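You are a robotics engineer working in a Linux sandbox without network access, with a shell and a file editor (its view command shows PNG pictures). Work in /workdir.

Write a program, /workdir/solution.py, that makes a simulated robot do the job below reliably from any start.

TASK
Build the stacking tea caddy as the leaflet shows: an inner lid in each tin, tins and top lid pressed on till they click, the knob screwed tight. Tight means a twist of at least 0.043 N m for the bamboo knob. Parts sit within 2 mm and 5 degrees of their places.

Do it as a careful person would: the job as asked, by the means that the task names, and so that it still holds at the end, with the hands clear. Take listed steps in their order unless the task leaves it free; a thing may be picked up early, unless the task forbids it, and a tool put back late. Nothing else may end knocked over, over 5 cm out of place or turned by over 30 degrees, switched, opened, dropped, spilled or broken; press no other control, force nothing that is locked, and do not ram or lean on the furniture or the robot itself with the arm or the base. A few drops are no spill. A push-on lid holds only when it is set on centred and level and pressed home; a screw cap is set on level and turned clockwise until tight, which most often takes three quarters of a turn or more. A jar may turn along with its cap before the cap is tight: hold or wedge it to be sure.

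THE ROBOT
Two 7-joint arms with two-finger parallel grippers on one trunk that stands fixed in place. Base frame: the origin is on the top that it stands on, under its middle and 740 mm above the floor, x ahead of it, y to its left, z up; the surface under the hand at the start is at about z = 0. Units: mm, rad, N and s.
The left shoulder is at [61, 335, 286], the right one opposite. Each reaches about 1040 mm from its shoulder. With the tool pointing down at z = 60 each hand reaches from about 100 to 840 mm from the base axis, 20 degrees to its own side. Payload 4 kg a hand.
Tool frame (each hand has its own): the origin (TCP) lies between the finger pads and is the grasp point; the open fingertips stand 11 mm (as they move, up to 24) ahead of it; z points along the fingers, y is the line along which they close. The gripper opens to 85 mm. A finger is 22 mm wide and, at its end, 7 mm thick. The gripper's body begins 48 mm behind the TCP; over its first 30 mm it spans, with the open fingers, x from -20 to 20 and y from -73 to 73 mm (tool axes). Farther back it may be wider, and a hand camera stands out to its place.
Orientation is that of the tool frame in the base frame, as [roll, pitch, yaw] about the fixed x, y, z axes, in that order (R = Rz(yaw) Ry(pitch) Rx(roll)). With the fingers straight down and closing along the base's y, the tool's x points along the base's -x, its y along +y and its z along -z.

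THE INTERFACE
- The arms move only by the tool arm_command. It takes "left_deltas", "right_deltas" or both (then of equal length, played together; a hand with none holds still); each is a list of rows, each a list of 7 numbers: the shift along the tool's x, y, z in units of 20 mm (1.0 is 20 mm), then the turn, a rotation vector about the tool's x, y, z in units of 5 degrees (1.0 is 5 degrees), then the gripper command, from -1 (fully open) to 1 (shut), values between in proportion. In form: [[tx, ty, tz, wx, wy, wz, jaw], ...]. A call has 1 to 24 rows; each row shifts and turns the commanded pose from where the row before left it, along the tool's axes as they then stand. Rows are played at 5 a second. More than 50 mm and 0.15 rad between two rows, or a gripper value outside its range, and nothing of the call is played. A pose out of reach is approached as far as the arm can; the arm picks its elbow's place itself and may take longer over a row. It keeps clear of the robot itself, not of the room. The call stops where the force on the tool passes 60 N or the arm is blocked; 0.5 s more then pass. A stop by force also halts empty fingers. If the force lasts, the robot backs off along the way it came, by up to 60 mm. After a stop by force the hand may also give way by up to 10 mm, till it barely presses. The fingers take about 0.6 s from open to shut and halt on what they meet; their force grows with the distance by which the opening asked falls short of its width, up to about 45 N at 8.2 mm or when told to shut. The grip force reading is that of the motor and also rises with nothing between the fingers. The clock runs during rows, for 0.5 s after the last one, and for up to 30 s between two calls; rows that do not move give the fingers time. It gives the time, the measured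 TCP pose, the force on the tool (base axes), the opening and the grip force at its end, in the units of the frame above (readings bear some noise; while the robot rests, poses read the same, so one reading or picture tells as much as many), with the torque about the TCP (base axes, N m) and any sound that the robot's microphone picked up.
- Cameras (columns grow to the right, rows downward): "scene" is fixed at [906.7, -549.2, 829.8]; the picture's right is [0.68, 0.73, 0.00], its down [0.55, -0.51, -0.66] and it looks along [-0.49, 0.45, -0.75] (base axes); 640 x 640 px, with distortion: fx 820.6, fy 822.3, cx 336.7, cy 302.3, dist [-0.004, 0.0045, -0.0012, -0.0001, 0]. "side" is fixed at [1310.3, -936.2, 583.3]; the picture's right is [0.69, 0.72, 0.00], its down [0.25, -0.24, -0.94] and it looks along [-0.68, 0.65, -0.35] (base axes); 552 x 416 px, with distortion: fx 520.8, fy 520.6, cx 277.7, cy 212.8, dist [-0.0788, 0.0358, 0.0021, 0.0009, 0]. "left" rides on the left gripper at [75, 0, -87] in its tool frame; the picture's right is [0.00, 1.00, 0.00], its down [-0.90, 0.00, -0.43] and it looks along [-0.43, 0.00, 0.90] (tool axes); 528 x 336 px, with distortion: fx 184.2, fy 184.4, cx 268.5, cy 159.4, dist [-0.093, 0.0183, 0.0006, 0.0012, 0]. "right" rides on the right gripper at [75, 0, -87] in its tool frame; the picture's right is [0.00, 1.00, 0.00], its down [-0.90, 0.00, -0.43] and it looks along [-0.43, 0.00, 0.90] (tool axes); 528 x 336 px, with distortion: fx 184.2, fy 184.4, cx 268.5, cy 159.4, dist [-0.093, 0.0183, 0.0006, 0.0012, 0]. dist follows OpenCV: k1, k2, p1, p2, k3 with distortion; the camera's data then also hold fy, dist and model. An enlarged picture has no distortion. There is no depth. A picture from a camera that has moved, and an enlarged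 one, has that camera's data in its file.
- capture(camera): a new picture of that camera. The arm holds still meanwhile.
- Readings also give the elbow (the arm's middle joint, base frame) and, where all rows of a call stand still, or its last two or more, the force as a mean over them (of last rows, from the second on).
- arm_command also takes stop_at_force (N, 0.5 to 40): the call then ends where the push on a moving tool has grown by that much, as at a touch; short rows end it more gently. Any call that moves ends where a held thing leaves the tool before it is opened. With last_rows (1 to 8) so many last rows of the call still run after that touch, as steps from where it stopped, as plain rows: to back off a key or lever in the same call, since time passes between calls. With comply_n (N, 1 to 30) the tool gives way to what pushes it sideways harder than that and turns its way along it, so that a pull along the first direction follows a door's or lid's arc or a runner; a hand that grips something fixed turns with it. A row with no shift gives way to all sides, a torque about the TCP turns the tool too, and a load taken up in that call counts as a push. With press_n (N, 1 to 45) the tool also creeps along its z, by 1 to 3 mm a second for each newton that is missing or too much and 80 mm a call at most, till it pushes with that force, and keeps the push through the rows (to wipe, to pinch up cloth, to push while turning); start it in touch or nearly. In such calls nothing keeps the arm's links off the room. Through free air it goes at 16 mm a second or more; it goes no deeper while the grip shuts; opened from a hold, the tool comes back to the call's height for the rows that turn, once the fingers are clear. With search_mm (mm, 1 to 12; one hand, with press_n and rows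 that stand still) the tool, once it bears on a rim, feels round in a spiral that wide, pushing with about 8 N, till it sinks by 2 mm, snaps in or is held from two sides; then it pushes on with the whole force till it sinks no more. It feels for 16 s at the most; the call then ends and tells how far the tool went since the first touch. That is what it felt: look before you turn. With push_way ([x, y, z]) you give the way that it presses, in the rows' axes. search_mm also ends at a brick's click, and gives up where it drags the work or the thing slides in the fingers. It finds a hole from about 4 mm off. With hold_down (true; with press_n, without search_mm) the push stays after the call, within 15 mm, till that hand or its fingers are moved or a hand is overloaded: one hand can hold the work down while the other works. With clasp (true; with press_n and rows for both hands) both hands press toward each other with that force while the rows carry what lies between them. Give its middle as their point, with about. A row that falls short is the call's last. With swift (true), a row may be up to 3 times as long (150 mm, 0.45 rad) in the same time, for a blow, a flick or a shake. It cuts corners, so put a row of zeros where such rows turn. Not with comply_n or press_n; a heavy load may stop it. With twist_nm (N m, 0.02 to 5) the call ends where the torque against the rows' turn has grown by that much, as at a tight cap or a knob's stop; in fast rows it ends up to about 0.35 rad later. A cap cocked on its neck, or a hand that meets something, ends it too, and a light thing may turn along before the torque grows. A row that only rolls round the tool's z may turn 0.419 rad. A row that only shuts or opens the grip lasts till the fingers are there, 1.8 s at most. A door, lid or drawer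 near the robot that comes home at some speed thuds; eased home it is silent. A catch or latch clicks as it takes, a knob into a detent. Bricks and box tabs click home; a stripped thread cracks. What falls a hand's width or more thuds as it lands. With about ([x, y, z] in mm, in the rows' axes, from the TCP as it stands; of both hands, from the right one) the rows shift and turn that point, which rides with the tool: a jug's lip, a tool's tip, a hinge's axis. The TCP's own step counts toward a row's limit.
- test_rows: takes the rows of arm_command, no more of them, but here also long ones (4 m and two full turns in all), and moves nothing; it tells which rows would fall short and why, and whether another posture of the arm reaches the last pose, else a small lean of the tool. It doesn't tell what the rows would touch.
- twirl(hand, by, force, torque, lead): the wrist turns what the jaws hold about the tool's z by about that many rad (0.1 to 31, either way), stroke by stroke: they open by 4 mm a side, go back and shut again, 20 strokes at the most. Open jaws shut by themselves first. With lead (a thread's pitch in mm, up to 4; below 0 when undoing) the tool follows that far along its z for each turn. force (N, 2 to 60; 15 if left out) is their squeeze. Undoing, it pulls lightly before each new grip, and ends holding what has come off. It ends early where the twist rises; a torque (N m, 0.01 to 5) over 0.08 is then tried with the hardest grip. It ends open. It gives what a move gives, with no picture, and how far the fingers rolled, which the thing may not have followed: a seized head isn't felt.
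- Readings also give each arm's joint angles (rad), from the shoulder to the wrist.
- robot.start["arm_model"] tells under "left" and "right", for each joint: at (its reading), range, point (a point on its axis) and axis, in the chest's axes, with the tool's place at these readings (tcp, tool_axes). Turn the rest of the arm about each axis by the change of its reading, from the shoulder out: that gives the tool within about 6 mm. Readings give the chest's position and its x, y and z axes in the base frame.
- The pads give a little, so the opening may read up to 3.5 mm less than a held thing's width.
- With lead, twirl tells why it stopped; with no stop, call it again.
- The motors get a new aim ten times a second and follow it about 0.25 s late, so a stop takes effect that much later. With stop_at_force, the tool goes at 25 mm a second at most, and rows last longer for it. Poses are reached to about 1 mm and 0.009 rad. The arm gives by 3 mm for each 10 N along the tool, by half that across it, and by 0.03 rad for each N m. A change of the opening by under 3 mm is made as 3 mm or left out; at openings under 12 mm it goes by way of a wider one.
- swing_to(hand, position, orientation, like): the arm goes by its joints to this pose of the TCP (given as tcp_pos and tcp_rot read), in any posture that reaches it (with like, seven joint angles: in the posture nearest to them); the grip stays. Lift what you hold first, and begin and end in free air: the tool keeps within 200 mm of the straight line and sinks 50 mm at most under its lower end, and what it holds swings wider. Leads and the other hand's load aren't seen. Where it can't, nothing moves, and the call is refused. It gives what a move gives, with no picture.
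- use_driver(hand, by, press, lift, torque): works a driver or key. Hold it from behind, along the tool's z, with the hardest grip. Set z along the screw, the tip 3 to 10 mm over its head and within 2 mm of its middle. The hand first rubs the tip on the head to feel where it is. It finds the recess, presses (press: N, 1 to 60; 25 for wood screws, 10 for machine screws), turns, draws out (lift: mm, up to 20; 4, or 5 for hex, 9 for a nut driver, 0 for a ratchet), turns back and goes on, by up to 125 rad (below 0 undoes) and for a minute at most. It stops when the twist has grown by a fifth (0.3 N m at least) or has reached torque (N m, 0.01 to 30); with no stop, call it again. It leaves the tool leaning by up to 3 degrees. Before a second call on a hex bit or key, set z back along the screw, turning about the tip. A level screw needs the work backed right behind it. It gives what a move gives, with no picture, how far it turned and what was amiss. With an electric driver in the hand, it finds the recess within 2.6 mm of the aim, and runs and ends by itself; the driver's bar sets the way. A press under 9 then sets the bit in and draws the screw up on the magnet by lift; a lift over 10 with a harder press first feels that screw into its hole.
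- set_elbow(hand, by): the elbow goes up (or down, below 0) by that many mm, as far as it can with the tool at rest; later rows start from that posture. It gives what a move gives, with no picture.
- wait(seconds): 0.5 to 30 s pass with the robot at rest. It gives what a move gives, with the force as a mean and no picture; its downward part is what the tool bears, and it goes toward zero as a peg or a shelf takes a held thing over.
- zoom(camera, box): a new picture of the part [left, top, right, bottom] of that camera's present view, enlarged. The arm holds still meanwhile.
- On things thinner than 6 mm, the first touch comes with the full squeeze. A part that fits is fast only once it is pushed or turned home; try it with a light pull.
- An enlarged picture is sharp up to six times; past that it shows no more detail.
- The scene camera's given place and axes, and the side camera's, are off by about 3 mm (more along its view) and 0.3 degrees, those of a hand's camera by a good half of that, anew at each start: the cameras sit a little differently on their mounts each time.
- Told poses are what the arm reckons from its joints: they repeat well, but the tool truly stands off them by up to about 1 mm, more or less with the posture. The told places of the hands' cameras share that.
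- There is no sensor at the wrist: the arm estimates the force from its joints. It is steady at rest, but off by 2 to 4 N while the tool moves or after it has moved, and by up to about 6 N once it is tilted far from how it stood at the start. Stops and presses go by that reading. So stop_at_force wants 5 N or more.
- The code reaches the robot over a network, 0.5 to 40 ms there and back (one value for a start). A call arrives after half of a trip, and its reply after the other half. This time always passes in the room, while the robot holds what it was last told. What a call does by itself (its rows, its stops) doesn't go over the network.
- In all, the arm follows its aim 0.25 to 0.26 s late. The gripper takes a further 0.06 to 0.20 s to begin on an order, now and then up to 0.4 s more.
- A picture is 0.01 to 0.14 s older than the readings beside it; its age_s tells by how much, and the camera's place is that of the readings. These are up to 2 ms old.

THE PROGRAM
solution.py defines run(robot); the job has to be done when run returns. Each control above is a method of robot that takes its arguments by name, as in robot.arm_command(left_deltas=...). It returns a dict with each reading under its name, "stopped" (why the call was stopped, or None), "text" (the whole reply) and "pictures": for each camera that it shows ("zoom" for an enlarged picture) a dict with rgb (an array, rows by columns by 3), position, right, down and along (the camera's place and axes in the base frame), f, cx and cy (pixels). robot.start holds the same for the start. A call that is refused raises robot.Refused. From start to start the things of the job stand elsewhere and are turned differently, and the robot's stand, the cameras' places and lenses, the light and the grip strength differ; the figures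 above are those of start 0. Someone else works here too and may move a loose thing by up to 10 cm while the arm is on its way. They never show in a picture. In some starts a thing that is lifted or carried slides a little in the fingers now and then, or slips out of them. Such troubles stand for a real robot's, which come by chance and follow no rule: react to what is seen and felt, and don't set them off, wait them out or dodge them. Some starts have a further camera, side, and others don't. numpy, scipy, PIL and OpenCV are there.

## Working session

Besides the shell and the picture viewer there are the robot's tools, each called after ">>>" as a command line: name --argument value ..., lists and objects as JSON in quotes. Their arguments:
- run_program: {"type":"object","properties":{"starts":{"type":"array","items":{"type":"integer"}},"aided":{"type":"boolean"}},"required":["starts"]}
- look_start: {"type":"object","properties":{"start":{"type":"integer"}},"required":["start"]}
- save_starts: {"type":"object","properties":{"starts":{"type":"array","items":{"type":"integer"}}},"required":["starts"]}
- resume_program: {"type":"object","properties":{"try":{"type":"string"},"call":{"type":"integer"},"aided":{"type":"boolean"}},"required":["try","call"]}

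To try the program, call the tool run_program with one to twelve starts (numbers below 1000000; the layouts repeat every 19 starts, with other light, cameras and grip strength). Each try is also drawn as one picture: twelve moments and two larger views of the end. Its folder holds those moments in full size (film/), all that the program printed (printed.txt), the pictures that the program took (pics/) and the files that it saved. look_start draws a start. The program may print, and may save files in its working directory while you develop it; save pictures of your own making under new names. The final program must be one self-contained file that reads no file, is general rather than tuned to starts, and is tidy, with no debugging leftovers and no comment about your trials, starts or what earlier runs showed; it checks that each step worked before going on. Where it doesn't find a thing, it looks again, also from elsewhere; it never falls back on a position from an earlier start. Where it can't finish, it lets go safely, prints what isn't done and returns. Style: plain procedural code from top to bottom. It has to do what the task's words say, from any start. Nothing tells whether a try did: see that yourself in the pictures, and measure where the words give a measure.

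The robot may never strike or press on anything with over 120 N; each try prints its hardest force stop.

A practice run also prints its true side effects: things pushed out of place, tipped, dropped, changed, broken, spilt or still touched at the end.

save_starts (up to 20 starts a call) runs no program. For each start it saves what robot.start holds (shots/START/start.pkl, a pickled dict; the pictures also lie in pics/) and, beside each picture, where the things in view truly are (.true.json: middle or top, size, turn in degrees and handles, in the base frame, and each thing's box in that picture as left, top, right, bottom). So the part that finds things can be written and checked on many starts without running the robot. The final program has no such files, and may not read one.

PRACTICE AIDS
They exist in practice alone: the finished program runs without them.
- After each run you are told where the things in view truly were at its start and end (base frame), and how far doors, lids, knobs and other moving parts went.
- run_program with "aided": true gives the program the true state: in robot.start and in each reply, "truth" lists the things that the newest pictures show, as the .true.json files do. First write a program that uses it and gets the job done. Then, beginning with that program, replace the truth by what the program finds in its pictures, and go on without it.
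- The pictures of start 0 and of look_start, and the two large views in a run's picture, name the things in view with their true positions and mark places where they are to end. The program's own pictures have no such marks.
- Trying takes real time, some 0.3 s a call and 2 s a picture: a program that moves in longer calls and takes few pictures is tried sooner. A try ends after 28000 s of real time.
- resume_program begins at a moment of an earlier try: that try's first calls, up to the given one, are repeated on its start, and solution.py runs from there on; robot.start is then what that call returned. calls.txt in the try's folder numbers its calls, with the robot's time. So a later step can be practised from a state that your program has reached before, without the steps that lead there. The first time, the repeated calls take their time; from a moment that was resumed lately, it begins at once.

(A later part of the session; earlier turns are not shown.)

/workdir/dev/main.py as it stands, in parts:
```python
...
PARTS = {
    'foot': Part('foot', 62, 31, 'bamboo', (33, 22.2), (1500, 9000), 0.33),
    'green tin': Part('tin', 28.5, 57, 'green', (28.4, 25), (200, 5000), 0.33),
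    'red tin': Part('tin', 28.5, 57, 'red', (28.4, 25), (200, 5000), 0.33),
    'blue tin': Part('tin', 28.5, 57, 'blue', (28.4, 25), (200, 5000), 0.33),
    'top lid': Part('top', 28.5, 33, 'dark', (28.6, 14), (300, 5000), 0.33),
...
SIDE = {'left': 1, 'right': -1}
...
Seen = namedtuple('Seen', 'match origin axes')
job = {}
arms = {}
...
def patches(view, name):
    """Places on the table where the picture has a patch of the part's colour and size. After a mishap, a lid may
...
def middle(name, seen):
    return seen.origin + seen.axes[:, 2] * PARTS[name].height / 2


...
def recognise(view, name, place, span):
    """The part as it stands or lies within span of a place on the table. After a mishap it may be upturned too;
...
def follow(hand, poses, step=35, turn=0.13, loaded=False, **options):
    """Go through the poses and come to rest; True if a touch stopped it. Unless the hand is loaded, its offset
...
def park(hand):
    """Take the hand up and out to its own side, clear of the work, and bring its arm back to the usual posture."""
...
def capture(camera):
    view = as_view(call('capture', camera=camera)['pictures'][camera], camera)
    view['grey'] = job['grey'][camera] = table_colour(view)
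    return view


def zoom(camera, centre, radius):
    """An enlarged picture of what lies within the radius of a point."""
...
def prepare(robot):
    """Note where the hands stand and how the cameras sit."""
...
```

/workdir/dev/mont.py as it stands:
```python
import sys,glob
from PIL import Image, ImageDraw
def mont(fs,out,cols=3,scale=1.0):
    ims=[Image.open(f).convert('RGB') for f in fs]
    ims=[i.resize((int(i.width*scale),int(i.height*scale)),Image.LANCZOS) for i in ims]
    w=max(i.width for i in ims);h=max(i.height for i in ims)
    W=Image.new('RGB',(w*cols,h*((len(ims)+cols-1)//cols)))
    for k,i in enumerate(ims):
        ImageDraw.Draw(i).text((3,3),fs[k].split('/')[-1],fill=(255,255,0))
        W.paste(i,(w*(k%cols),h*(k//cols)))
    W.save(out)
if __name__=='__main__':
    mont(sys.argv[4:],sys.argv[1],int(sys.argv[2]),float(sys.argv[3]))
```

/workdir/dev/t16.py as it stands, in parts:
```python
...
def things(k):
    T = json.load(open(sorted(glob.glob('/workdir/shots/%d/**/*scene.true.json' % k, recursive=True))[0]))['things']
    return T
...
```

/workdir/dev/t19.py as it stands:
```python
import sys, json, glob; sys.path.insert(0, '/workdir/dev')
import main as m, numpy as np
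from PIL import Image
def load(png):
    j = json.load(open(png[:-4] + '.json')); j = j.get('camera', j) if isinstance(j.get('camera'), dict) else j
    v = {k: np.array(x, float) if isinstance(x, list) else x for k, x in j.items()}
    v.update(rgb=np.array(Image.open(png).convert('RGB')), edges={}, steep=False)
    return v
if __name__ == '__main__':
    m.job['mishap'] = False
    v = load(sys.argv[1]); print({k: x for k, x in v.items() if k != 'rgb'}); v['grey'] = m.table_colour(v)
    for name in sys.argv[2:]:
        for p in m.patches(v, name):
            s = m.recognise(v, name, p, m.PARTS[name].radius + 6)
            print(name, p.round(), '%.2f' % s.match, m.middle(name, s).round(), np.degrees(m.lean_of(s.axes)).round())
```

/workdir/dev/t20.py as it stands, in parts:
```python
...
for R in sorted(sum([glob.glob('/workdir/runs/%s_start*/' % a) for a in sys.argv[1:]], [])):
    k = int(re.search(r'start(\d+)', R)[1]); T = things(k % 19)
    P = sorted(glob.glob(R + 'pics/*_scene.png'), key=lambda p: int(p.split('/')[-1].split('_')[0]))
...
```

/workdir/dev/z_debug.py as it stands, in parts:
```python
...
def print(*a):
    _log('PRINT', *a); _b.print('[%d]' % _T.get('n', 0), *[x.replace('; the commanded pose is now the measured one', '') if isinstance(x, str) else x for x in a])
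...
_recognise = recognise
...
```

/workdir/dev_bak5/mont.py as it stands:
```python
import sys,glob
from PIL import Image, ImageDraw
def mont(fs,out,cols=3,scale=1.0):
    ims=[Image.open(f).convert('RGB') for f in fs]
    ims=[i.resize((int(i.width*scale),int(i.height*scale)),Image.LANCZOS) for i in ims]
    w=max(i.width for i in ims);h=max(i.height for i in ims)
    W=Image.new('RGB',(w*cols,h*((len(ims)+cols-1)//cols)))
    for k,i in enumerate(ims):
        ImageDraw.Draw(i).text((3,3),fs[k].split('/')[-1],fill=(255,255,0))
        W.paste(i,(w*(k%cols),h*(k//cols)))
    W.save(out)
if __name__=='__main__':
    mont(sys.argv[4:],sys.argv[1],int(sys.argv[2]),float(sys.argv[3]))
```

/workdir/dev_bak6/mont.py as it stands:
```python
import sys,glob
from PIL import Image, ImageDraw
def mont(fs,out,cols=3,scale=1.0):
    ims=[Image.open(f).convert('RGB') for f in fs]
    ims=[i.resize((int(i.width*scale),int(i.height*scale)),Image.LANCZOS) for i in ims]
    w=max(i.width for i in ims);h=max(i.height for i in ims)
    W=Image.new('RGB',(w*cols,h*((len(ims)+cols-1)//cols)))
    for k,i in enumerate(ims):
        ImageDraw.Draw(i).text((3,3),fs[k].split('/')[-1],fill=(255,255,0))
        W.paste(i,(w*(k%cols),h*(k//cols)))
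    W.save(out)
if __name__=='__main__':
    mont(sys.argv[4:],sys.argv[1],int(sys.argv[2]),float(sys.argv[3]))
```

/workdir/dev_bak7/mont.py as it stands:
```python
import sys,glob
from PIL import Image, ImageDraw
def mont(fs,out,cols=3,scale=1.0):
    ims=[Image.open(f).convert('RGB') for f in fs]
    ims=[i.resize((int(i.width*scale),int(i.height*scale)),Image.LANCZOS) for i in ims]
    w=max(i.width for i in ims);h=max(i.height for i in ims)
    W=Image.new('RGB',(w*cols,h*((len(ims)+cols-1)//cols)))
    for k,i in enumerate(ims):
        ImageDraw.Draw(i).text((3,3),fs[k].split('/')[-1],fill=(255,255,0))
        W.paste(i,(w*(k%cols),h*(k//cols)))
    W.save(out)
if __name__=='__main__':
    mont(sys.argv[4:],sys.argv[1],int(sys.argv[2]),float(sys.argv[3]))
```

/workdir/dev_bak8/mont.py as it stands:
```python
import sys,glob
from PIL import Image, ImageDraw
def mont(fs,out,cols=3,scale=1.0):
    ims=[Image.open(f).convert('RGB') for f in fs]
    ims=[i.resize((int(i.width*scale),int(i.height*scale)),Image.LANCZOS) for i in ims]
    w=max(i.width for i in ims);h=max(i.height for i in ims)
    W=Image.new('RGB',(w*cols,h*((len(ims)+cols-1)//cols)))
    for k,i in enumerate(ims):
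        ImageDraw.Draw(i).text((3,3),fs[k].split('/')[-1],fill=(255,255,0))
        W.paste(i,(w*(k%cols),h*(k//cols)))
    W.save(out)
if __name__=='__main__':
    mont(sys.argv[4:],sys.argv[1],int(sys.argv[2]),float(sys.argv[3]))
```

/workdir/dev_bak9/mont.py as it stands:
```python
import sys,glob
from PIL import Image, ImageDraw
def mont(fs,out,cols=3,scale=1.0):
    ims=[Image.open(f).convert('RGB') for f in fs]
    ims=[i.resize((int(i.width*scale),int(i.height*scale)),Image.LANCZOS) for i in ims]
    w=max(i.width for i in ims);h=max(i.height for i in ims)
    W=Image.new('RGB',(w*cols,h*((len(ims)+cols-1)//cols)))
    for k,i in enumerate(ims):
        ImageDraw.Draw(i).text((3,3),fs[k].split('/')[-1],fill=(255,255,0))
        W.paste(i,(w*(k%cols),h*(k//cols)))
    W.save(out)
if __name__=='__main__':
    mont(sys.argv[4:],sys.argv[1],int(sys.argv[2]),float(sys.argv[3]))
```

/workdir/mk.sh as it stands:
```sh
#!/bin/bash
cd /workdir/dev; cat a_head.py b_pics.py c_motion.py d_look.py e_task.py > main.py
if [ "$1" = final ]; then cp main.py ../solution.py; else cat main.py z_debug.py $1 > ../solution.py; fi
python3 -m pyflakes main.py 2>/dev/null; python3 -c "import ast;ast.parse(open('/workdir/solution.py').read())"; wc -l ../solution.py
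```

```bash
cd /workdir; python3 dev/mont.py dev/o.png 3 1 $(for r in 087_start5087 079_start4009 078_start3029; do ls runs/$r/pics/*_scene.png | sort -t/ -k4 -n | sed -n 2p; done); head -20 runs/087_start5087/log.txt | cut -c1-120
```

```text
[2 8]   swing left [-0.342, 0.0, 0.431, 1.592, -0.002, 1.553, 0.01]
[5 18]   swing right [-1.497, 0.042, -0.759, 1.559, 0.03, 1.553, -0.024]
[7 21] capture scene
[8 21]   see green tin m 0.57 [ 454.4 -173.4   28.5] tilt 0.0 
[9 21]   see red tin m 0.58 [376.2 115.8  28.5] tilt 0.0 
[10 21]   see blue tin m 0.52 [240.4   5.5  28.5] tilt 0.0 
[11 21]   see top lid m 0.31 [ 481.6 -433.6   28.6] tilt 90.0 
[12 21]   see top lid m 0.21 [629.9 -53.6  16.5] tilt 0.0 
[13 21]   see top lid m 0.07 [746.7  34.4  28.6] tilt 90.0 
[14 21]   see top lid m 0.08 [559.7 343.3  28.6] tilt 90.0 
[15 21]   see inner lid m 0.72 [100.5 -95.4   8.2] tilt 0.0 
[16 21]   see inner lid m 0.66 [ 560.1 -160.8    8.2] tilt 0.0 
[17 21] capture side
[18 21]   see foot m 0.55 [423.2 -53.6  15.5] tilt 0.0 
[19 21]   see top lid m 0.45 [632.9 -55.5  16.5] tilt 0.0 
[20 21]   see knob m 0.39 [593.6   1.3  14. ] tilt 90.0 
[21 21]   see inner lid m 0.58 [ 261.8 -118.8    8.2] tilt 0.0 
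[24 57] capture left
[26 61]   stack left foot m 0.50 [416.2 -51.3   4.2] tilt 0.2  J [-0.7  0.6  1. ]
[29 68]   stack left foot m 0.48 [421.9 -49.5   3.1] tilt 0.8  J [ 0.1 -0.1  0.9]
```

View /workdir/dev/o.png

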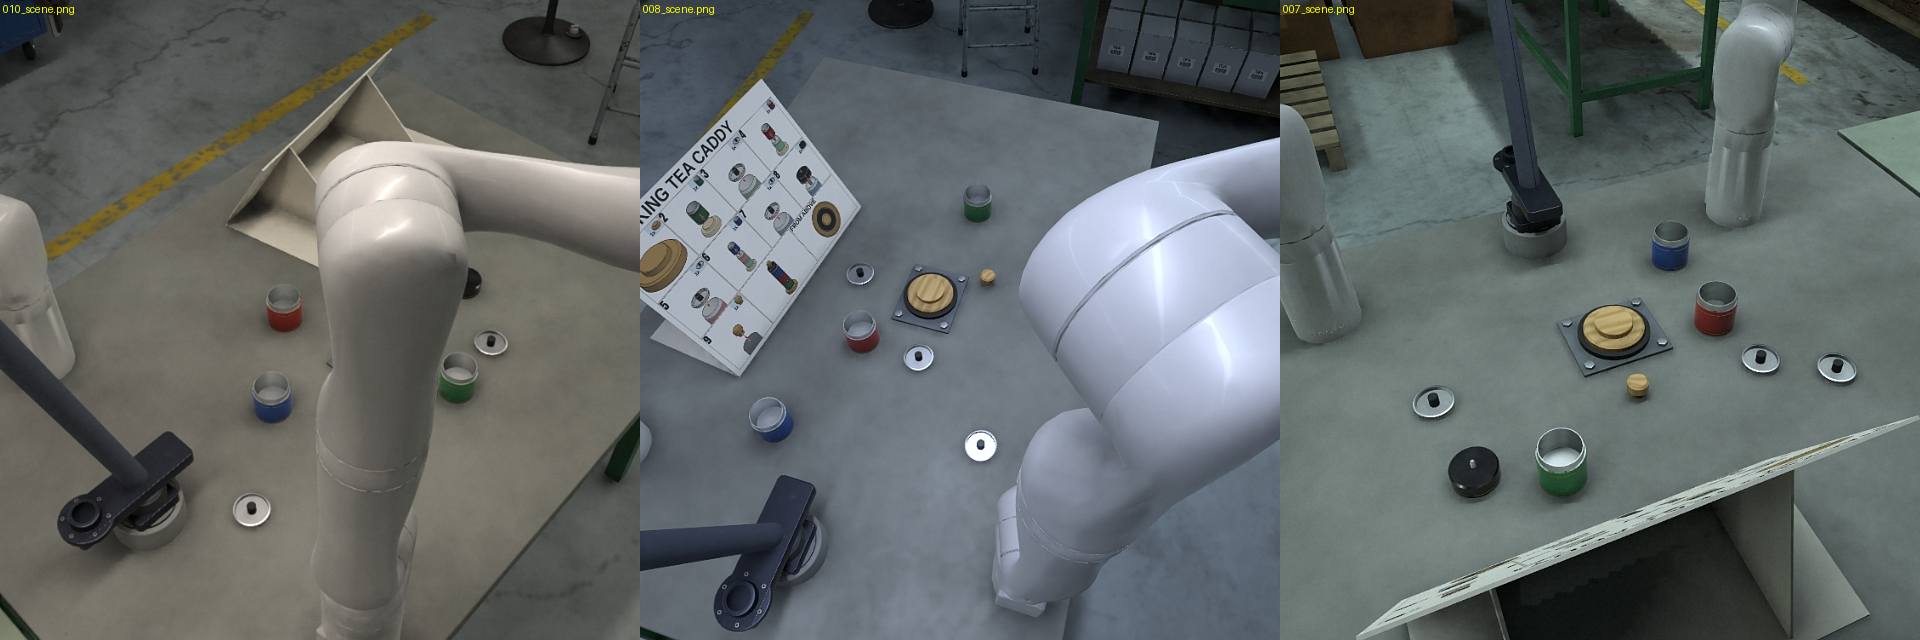

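```bash
cd /workdir; cat > dev/x22.py <<'E'
def run(robot):
    prepare(robot)
    out = []
    def scan(camera):
        wide = capture(camera)
        for name in PARTS:
            guesses = [_recognise(wide, name, place, PARTS[name].radius + 6) for place in patches(wide, name)]
            for guess in sorted(guesses, key=lambda seen: -seen.match)[:7 if name == 'inner lid' else 4]:
                if guess.match > 0.15:
                    centre = middle(name, guess)
                    view = zoom(camera, centre, PARTS[name].radius * 1.3 + 22)
                    out.append((camera, name, tuple(guess), dict(view, rgb=cv2.imencode('.png', view['rgb'])[1])))
    for hand in SIDE: park(hand)
    for camera in job['cameras']:
        if camera not in arms: scan(camera)
    for hand in SIDE:
        arms[hand].update(parked=False, opening=85)
        follow(hand, [(np.array([450, 260.0 * SIDE[hand], 350]), SIDE[hand] * np.pi / 2, -0.3)])
        scan(hand); park(hand)
    _pickle.dump(out, open('cands.pkl', 'wb')); print(len(out))
E
./mk.sh x22.py
```

```text
1384 ../solution.py
```

>>> run_program --starts '[5032,5087,4009,3029,3023,5029,4010,2017,2024,2032,4007,4005]' --aided true

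```text
start 5032: the program ran to its end; ended at 72 s after 61 calls; force stops 0; side effects: none; picture: runs/088_start5032/film.png
truly, at the start (base frame, mm): inner lid middle [413.0, -79.0, 8.0], turned 68.0 degrees; inner lid middle [619.0, -29.0, 8.0], turned 63.0 degrees; inner lid middle [407.0, 209.0, 8.0], turned -35.0 degrees; green stacking tin middle [196.0, 212.0, 29.0], turned -156.0 degrees; red stacking tin middle [591.0, 161.0, 29.0], turned 31.0 degrees; blue stacking tin middle [773.0, 109.0, 29.0], turned 25.0 degrees; top lid middle [297.0, -54.0, 17.0], turned -14.0 degrees; bamboo knob middle [248.0, 40.0, 13.0], turned -86.0 degrees; leaflet middle [510.0, -240.0, 133.0], turned 176.0 degrees; bamboo caddy foot middle [430.0, 50.0, 19.0], turned 180.0 degrees
truly, at the end (base frame, mm): inner lid middle [413.0, -79.0, 8.0], turned 68.0 degrees; inner lid middle [619.0, -29.0, 8.0], turned 63.0 degrees; inner lid middle [407.0, 209.0, 8.0], turned -35.0 degrees; green stacking tin middle [196.0, 212.0, 29.0], turned -156.0 degrees; red stacking tin middle [591.0, 161.0, 29.0], turned 31.0 degrees; blue stacking tin middle [773.0, 109.0, 29.0], turned 25.0 degrees; top lid middle [297.0, -54.0, 17.0], turned -14.0 degrees; bamboo knob middle [248.0, 40.0, 13.0], turned -86.0 degrees
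[61] 48

start 5087: the program ran to its end; ended at 80 s after 63 calls; force stops 0; side effects: none; picture: runs/088_start5087/film.png
truly, at the start (base frame, mm): inner lid middle [258.0, -115.0, 8.0], turned -28.0 degrees; inner lid middle [101.0, -95.0, 8.0], turned -61.0 degrees; inner lid middle [561.0, -160.0, 8.0], turned 36.0 degrees; green stacking tin middle [455.0, -173.0, 29.0], turned -73.0 degrees; red stacking tin middle [377.0, 117.0, 29.0], turned 158.0 degrees; blue stacking tin middle [240.0, 6.0, 29.0], turned -44.0 degrees; top lid middle [631.0, -53.0, 17.0], turned -8.0 degrees; bamboo knob middle [591.0, 4.0, 14.0], turned 139.0 degrees; bamboo caddy foot middle [420.0, -50.0, 19.0], turned 0.0 degrees
truly, at the end (base frame, mm): inner lid middle [258.0, -115.0, 8.0], turned -28.0 degrees; inner lid middle [101.0, -95.0, 8.0], turned -61.0 degrees; inner lid middle [561.0, -160.0, 8.0], turned 36.0 degrees; green stacking tin middle [455.0, -173.0, 29.0], turned -73.0 degrees; red stacking tin middle [377.0, 117.0, 29.0], turned 158.0 degrees; blue stacking tin middle [240.0, 6.0, 29.0], turned -44.0 degrees; top lid middle [631.0, -53.0, 17.0], turned -8.0 degrees; bamboo knob middle [591.0, 4.0, 14.0], turned 139.0 degrees
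[63] 48

start 4009: the program ran to its end; ended at 89 s after 59 calls; force stops 0; side effects: none; picture: runs/088_start4009/film.png
truly, at the start (base frame, mm): inner lid middle [345.0, -71.0, 8.0], turned -67.0 degrees; inner lid middle [224.0, -218.0, 8.0], turned 43.0 degrees; inner lid middle [482.0, 96.0, 8.0], turned 34.0 degrees; green stacking tin middle [697.0, -74.0, 29.0], turned 17.0 degrees; red stacking tin middle [352.0, 36.0, 29.0], turned 36.0 degrees; blue stacking tin middle [162.0, 111.0, 29.0], turned 9.0 degrees; top lid middle [602.0, -255.0, 17.0], turned -81.0 degrees; bamboo knob middle [535.0, -141.0, 13.0], turned -171.0 degrees; leaflet middle [443.0, 280.0, 133.0], turned -7.0 degrees; bamboo caddy foot middle [470.0, -50.0, 19.0], turned 0.0 degrees
truly, at the end (base frame, mm): inner lid middle [345.0, -71.0, 8.0], turned -67.0 degrees; inner lid middle [224.0, -218.0, 8.0], turned 43.0 degrees; inner lid middle [482.0, 96.0, 8.0], turned 34.0 degrees; green stacking tin middle [697.0, -74.0, 29.0], turned 17.0 degrees; red stacking tin middle [352.0, 36.0, 29.0], turned 36.0 degrees; blue stacking tin middle [162.0, 111.0, 29.0], turned 9.0 degrees; top lid middle [602.0, -255.0, 17.0], turned -81.0 degrees; bamboo knob middle [535.0, -141.0, 13.0], turned -171.0 degrees; leaflet middle [443.0, 280.0, 133.0], turned -7.0 degrees
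[59] 45

start 3029: the program ran to its end; ended at 85 s after 68 calls; force stops 0; side effects: none; picture: runs/088_start3029/film.png
truly, at the start (base frame, mm): inner lid middle [370.0, 191.0, 8.0], turned -17.0 degrees; inner lid middle [423.0, 274.0, 8.0], turned 161.0 degrees; inner lid middle [270.0, -224.0, 8.0], turned 144.0 degrees; green stacking tin middle [433.0, -112.0, 29.0], turned 124.0 degrees; red stacking tin middle [282.0, 170.0, 29.0], turned 129.0 degrees; blue stacking tin middle [132.0, 174.0, 29.0], turned -50.0 degrees; top lid middle [395.0, -204.0, 17.0], turned -157.0 degrees; bamboo knob middle [355.0, 18.0, 13.0], turned 99.0 degrees; leaflet middle [605.0, -99.0, 133.0], turned -90.0 degrees; bamboo caddy foot middle [250.0, 30.0, 19.0], turned -90.0 degrees
truly, at the end (base frame, mm): inner lid middle [370.0, 191.0, 8.0], turned -17.0 degrees; inner lid middle [423.0, 274.0, 8.0], turned 161.0 degrees; inner lid middle [270.0, -224.0, 8.0], turned 144.0 degrees; green stacking tin middle [433.0, -112.0, 29.0], turned 124.0 degrees; red stacking tin middle [282.0, 170.0, 29.0], turned 129.0 degrees; blue stacking tin middle [132.0, 174.0, 29.0], turned -50.0 degrees; top lid middle [395.0, -204.0, 17.0], turned -157.0 degrees; bamboo knob middle [355.0, 18.0, 13.0], turned 99.0 degrees
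[68] 56

start 3023: the program ran to its end; ended at 74 s after 59 calls; force stops 0; side effects: none; picture: runs/088_start3023/film.png
truly, at the start (base frame, mm): inner lid middle [365.0, 65.0, 8.0], turned -144.0 degrees; inner lid middle [329.0, -224.0, 8.0], turned 108.0 degrees; inner lid middle [470.0, 74.0, 8.0], turned 57.0 degrees; green stacking tin middle [757.0, 72.0, 29.0], turned 71.0 degrees; red stacking tin middle [353.0, -24.0, 29.0], turned 4.0 degrees; blue stacking tin middle [221.0, 16.0, 29.0], turned 16.0 degrees; top lid middle [462.0, -163.0, 17.0], turned 98.0 degrees; bamboo knob middle [593.0, 1.0, 13.0], turned -67.0 degrees; leaflet middle [555.0, 270.0, 133.0], turned 2.0 degrees; bamboo caddy foot middle [470.0, -50.0, 19.0], turned 0.0 degrees
truly, at the end (base frame, mm): inner lid middle [365.0, 65.0, 8.0], turned -144.0 degrees; inner lid middle [329.0, -224.0, 8.0], turned 108.0 degrees; inner lid middle [470.0, 74.0, 8.0], turned 57.0 degrees; green stacking tin middle [757.0, 72.0, 29.0], turned 71.0 degrees; red stacking tin middle [353.0, -24.0, 29.0], turned 4.0 degrees; blue stacking tin middle [221.0, 16.0, 29.0], turned 16.0 degrees; top lid middle [462.0, -163.0, 17.0], turned 98.0 degrees; bamboo knob middle [593.0, 1.0, 13.0], turned -67.0 degrees
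[59] 46

start 5029: the program ran to its end; ended at 81 s after 67 calls; force stops 0; side effects: none; picture: runs/088_start5029/film.png
truly, at the start (base frame, mm): inner lid middle [334.0, -119.0, 8.0], turned 109.0 degrees; inner lid middle [199.0, 7.0, 8.0], turned 113.0 degrees; inner lid middle [618.0, 34.0, 8.0], turned -169.0 degrees; green stacking tin middle [713.0, 5.0, 29.0], turned 161.0 degrees; red stacking tin middle [366.0, 74.0, 29.0], turned -136.0 degrees; blue stacking tin middle [277.0, 96.0, 29.0], turned 173.0 degrees; top lid middle [470.0, 108.0, 17.0], turned -86.0 degrees; bamboo knob middle [584.0, -119.0, 13.0], turned 174.0 degrees; leaflet middle [551.0, 294.0, 133.0], turned 6.0 degrees; bamboo caddy foot middle [470.0, -50.0, 19.0], turned 0.0 degrees
truly, at the end (base frame, mm): inner lid middle [334.0, -119.0, 8.0], turned 109.0 degrees; inner lid middle [199.0, 7.0, 8.0], turned 113.0 degrees; inner lid middle [618.0, 34.0, 8.0], turned -169.0 degrees; green stacking tin middle [713.0, 5.0, 29.0], turned 161.0 degrees; red stacking tin middle [366.0, 74.0, 29.0], turned -136.0 degrees; blue stacking tin middle [277.0, 96.0, 29.0], turned 173.0 degrees; top lid middle [470.0, 108.0, 17.0], turned -86.0 degrees; bamboo knob middle [584.0, -119.0, 13.0], turned 174.0 degrees
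[67] 54

start 4010: the program ran to its end; ended at 83 s after 62 calls; force stops 0; side effects: none; picture: runs/088_start4010/film.png
truly, at the start (base frame, mm): inner lid middle [316.0, -81.0, 8.0], turned 159.0 degrees; inner lid middle [211.0, 12.0, 8.0], turned 96.0 degrees; inner lid middle [553.0, 86.0, 8.0], turned 26.0 degrees; green stacking tin middle [686.0, -144.0, 29.0], turned 7.0 degrees; red stacking tin middle [413.0, 99.0, 29.0], turned 154.0 degrees; blue stacking tin middle [257.0, -177.0, 29.0], turned -126.0 degrees; top lid middle [508.0, -192.0, 17.0], turned -56.0 degrees; bamboo knob middle [677.0, -258.0, 13.0], turned 132.0 degrees; leaflet middle [453.0, 277.0, 133.0], turned -3.0 degrees; bamboo caddy foot middle [470.0, -50.0, 19.0], turned 0.0 degrees
truly, at the end (base frame, mm): inner lid middle [316.0, -81.0, 8.0], turned 159.0 degrees; inner lid middle [211.0, 12.0, 8.0], turned 96.0 degrees; inner lid middle [553.0, 86.0, 8.0], turned 26.0 degrees; green stacking tin middle [686.0, -144.0, 29.0], turned 7.0 degrees; red stacking tin middle [413.0, 99.0, 29.0], turned 154.0 degrees; blue stacking tin middle [257.0, -177.0, 29.0], turned -126.0 degrees; top lid middle [508.0, -192.0, 17.0], turned -56.0 degrees; bamboo knob middle [677.0, -258.0, 13.0], turned 132.0 degrees; leaflet middle [453.0, 277.0, 133.0], turned -3.0 degrees
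[62] 49

start 2017: the program ran to its end; ended at 82 s after 67 calls; force stops 0; side effects: none; picture: runs/088_start2017/film.png
truly, at the start (base frame, mm): inner lid middle [406.0, -33.0, 8.0], turned -39.0 degrees; inner lid middle [395.0, -134.0, 8.0], turned -154.0 degrees; inner lid middle [680.0, -129.0, 8.0], turned 124.0 degrees; green stacking tin middle [548.0, -176.0, 29.0], turned -26.0 degrees; red stacking tin middle [418.0, 81.0, 29.0], turned -94.0 degrees; blue stacking tin middle [235.0, 71.0, 29.0], turned -127.0 degrees; top lid middle [676.0, -41.0, 17.0], turned -179.0 degrees; bamboo knob middle [749.0, -94.0, 13.0], turned 170.0 degrees; leaflet middle [506.0, 266.0, 133.0], turned -7.0 degrees; bamboo caddy foot middle [520.0, -50.0, 19.0], turned 0.0 degrees
truly, at the end (base frame, mm): inner lid middle [406.0, -33.0, 8.0], turned -39.0 degrees; inner lid middle [395.0, -134.0, 8.0], turned -154.0 degrees; inner lid middle [680.0, -129.0, 8.0], turned 124.0 degrees; green stacking tin middle [548.0, -176.0, 29.0], turned -26.0 degrees; red stacking tin middle [418.0, 81.0, 29.0], turned -94.0 degrees; blue stacking tin middle [235.0, 71.0, 29.0], turned -127.0 degrees; top lid middle [676.0, -41.0, 17.0], turned -179.0 degrees; bamboo knob middle [749.0, -94.0, 13.0], turned 170.0 degrees
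[67] 55

start 2024: the program ran to its end; ended at 80 s after 68 calls; force stops 0; side effects: none; picture: runs/088_start2024/film.png
truly, at the start (base frame, mm): inner lid middle [312.0, 35.0, 8.0], turned -113.0 degrees; inner lid middle [303.0, -67.0, 8.0], turned 113.0 degrees; inner lid middle [499.0, -160.0, 8.0], turned 36.0 degrees; green stacking tin middle [751.0, 71.0, 29.0], turned 133.0 degrees; red stacking tin middle [471.0, 114.0, 29.0], turned 108.0 degrees; blue stacking tin middle [124.0, -34.0, 29.0], turned -92.0 degrees; top lid middle [626.0, -61.0, 17.0], turned 11.0 degrees; bamboo knob middle [628.0, -140.0, 13.0], turned 37.0 degrees; leaflet middle [485.0, 268.0, 133.0], turned 1.0 degrees; bamboo caddy foot middle [470.0, -50.0, 19.0], turned 0.0 degrees
truly, at the end (base frame, mm): inner lid middle [312.0, 35.0, 8.0], turned -113.0 degrees; inner lid middle [303.0, -67.0, 8.0], turned 113.0 degrees; inner lid middle [499.0, -160.0, 8.0], turned 36.0 degrees; green stacking tin middle [751.0, 71.0, 29.0], turned 133.0 degrees; red stacking tin middle [471.0, 114.0, 29.0], turned 108.0 degrees; blue stacking tin middle [124.0, -34.0, 29.0], turned -92.0 degrees; top lid middle [626.0, -61.0, 17.0], turned 11.0 degrees; bamboo knob middle [628.0, -140.0, 13.0], turned 37.0 degrees
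[68] 55

start 2032: the program ran to its end; ended at 81 s after 68 calls; force stops 0; side effects: none; picture: runs/088_start2032/film.png
truly, at the start (base frame, mm): inner lid middle [302.0, -45.0, 8.0], turned -173.0 degrees; inner lid middle [221.0, 40.0, 8.0], turned -142.0 degrees; inner lid middle [674.0, -47.0, 8.0], turned -156.0 degrees; green stacking tin middle [671.0, -209.0, 29.0], turned -175.0 degrees; red stacking tin middle [441.0, 109.0, 29.0], turned -77.0 degrees; blue stacking tin middle [257.0, 135.0, 29.0], turned 106.0 degrees; top lid middle [615.0, 138.0, 17.0], turned 135.0 degrees; bamboo knob middle [725.0, 38.0, 13.0], turned -26.0 degrees; leaflet middle [446.0, 313.0, 133.0], turned 0.0 degrees; bamboo caddy foot middle [470.0, -50.0, 19.0], turned 0.0 degrees
truly, at the end (base frame, mm): inner lid middle [302.0, -45.0, 8.0], turned -173.0 degrees; inner lid middle [221.0, 40.0, 8.0], turned -142.0 degrees; inner lid middle [674.0, -47.0, 8.0], turned -156.0 degrees; green stacking tin middle [671.0, -209.0, 29.0], turned -175.0 degrees; red stacking tin middle [441.0, 109.0, 29.0], turned -77.0 degrees; blue stacking tin middle [257.0, 135.0, 29.0], turned 106.0 degrees; top lid middle [615.0, 138.0, 17.0], turned 135.0 degrees; bamboo knob middle [725.0, 38.0, 13.0], turned -26.0 degrees; leaflet middle [446.0, 313.0, 133.0], turned 0.0 degrees
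[68] 56

start 4007: the program ran to its end; ended at 84 s after 67 calls; force stops 0; side effects: none; picture: runs/088_start4007/film.png
truly, at the start (base frame, mm): inner lid middle [436.0, -244.0, 8.0], turned 176.0 degrees; inner lid middle [350.0, -167.0, 8.0], turned -54.0 degrees; inner lid middle [614.0, -215.0, 8.0], turned 165.0 degrees; green stacking tin middle [646.0, -58.0, 29.0], turned 70.0 degrees; red stacking tin middle [448.0, 12.0, 29.0], turned 12.0 degrees; blue stacking tin middle [298.0, 47.0, 29.0], turned 158.0 degrees; top lid middle [855.0, -58.0, 17.0], turned 71.0 degrees; bamboo knob middle [535.0, 19.0, 13.0], turned -35.0 degrees; leaflet middle [509.0, 241.0, 133.0], turned -11.0 degrees; bamboo caddy foot middle [520.0, -100.0, 19.0], turned 0.0 degrees
truly, at the end (base frame, mm): inner lid middle [436.0, -244.0, 8.0], turned 176.0 degrees; inner lid middle [350.0, -167.0, 8.0], turned -54.0 degrees; inner lid middle [614.0, -215.0, 8.0], turned 165.0 degrees; green stacking tin middle [646.0, -58.0, 29.0], turned 70.0 degrees; red stacking tin middle [448.0, 12.0, 29.0], turned 12.0 degrees; blue stacking tin middle [298.0, 47.0, 29.0], turned 158.0 degrees; top lid middle [855.0, -58.0, 17.0], turned 71.0 degrees; bamboo knob middle [535.0, 19.0, 13.0], turned -35.0 degrees
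[67] 53

start 4005: the program ran to its end; ended at 83 s after 68 calls; force stops 0; side effects: none; picture: runs/088_start4005/film.png
truly, at the start (base frame, mm): inner lid middle [346.0, -34.0, 8.0], turned 151.0 degrees; inner lid middle [254.0, -48.0, 8.0], turned 41.0 degrees; inner lid middle [604.0, -90.0, 8.0], turned 152.0 degrees; green stacking tin middle [533.0, -218.0, 29.0], turned 61.0 degrees; red stacking tin middle [389.0, -191.0, 29.0], turned 64.0 degrees; blue stacking tin middle [168.0, -166.0, 29.0], turned 179.0 degrees; top lid middle [417.0, 67.0, 17.0], turned 120.0 degrees; bamboo knob middle [662.0, -220.0, 13.0], turned 2.0 degrees; leaflet middle [433.0, 269.0, 133.0], turned -3.0 degrees; bamboo caddy foot middle [470.0, -50.0, 19.0], turned 0.0 degrees
truly, at the end (base frame, mm): inner lid middle [346.0, -34.0, 8.0], turned 151.0 degrees; inner lid middle [254.0, -48.0, 8.0], turned 41.0 degrees; inner lid middle [604.0, -90.0, 8.0], turned 152.0 degrees; green stacking tin middle [533.0, -218.0, 29.0], turned 61.0 degrees; red stacking tin middle [389.0, -191.0, 29.0], turned 64.0 degrees; blue stacking tin middle [168.0, -166.0, 29.0], turned 179.0 degrees; top lid middle [417.0, 67.0, 17.0], turned 120.0 degrees; bamboo knob middle [662.0, -220.0, 13.0], turned 2.0 degrees; leaflet middle [433.0, 269.0, 133.0], turned -3.0 degrees
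[68] 55
```

```bash
cd /workdir; ./mk.sh >/dev/null; cat > dev/t21.py <<'E'
import sys, re, pickle, cv2; sys.path.insert(0, '/workdir/dev')
from t19 import *
from t16 import things
def tname(t): return 'foot' if 'foot' in t['name'] else 'knob' if 'knob' in t['name'] else t['name'].replace('stacking ', '')
def work(R):
    k = int(re.search(r'start(\d+)', R)[1]); T = things(k % 19); res = []
    for i, (cam, name, guess, v) in enumerate(pickle.load(open(R + 'cands.pkl', 'rb'))):
        v['rgb'] = cv2.imdecode(v['rgb'], 1); guess = m.Seen(*guess); c = m.middle(name, guess)
        true = min(np.linalg.norm(c[:2] - np.array(t['centre'][:2])) for t in T if tname(t) == name) < 25
        r = []
        for mis in (False, True):
            m.job['mishap'] = mis; r.append(tuple(m.recognise(v, name, c, 8)))
        res.append((k, i, cam, name, true, tuple(guess), r))
    return res
if __name__ == '__main__':
    from multiprocessing import Pool
    res = sum(Pool(2).map(work, sorted(glob.glob('/workdir/runs/088_start*/'))), [])
    pickle.dump(res, open('/tmp/res.pkl', 'wb'))
    for name in m.PARTS:
        for fixed in (1, 0):
            S = [r for r in res if r[3] == name and (r[2] in ('scene', 'side')) == fixed]
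            print(name, 'fixed' if fixed else 'hand', 'TRUE', *['%d' % (100 * x) for x in sorted(r[6][0][0] for r in S if r[4])[:12]], '| FALSE', *['%d%s' % (100 * r[6][0][0], 'U' if r[6][0][2][2, 2] > .9 else 'L') for r in sorted((r for r in S if not r[4]), key=lambda r: -r[6][0][0])[:8]], '| MIS', *['%d' % (100 * x) for x in sorted((r[6][1][0] for r in S if not r[4]), reverse=True)[:6]], 'n', sum(not r[4] for r in S))
E
time OMP_NUM_THREADS=1 python3 dev/t21.py
```

```text
foot fixed TRUE 43 47 47 49 49 51 53 53 54 54 54 55 | FALSE 23U 20U 19U 19U 18U 16U 15U 15U | MIS 23 20 19 19 18 16 n 15
foot hand TRUE 51 52 53 53 53 54 54 54 55 55 55 55 | FALSE 22U 20U 19U 18U 18U 17U 0U 0U | MIS 22 20 19 18 18 17 n 9
green tin fixed TRUE 41 44 47 48 49 50 51 53 53 53 55 55 | FALSE 9L | MIS 9 n 1
green tin hand TRUE 23 29 35 40 40 41 41 43 43 43 43 44 | FALSE 10L | MIS 10 n 1
red tin fixed TRUE 44 46 46 50 50 51 51 52 52 52 53 55 | FALSE | MIS n 0
red tin hand TRUE 37 43 46 47 47 48 50 54 54 54 55 57 | FALSE 17L | MIS 17 n 1
blue tin fixed TRUE 7 40 41 44 45 47 47 47 47 48 48 50 | FALSE 54U 13L | MIS 54 13 n 2
blue tin hand TRUE 9 24 30 37 37 41 41 44 44 45 48 49 | FALSE | MIS n 0
top lid fixed TRUE 19 30 35 39 39 39 41 42 42 43 44 44 | FALSE 44L 30L 30U 25L 25U 24U 24L 23U | MIS 44 30 30 25 25 24 n 54
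top lid hand TRUE 35 40 41 42 43 43 44 44 46 46 47 47 | FALSE 27L 26L 25L 21L 20U 19L 18U 18L | MIS 35 29 27 25 21 19 n 47
knob fixed TRUE 38 49 52 55 57 58 59 59 59 60 60 60 | FALSE 31L 28L 27U 27L 22L 20L 19L 16L | MIS 31 28 27 27 22 20 n 15
knob hand TRUE 41 43 45 46 47 47 47 47 49 49 49 49 | FALSE 32L 27U 20L 15L 8U 7L 0U | MIS 32 27 20 15 8 7 n 7
inner lid fixed TRUE 47 52 53 53 54 55 56 56 57 58 58 58 | FALSE 30U 21U 21U 21U 21U 20U 19U 17U | MIS 30 25 25 22 21 21 n 31
inner lid hand TRUE 52 54 54 54 55 55 55 56 56 56 56 56 | FALSE 19U 17U 13U 13U 12U 12U 10U 10U | MIS 22 20 19 19 19 17 n 37
real	6m43.557s
user	12m20.196s
sys	0m41.734s
```

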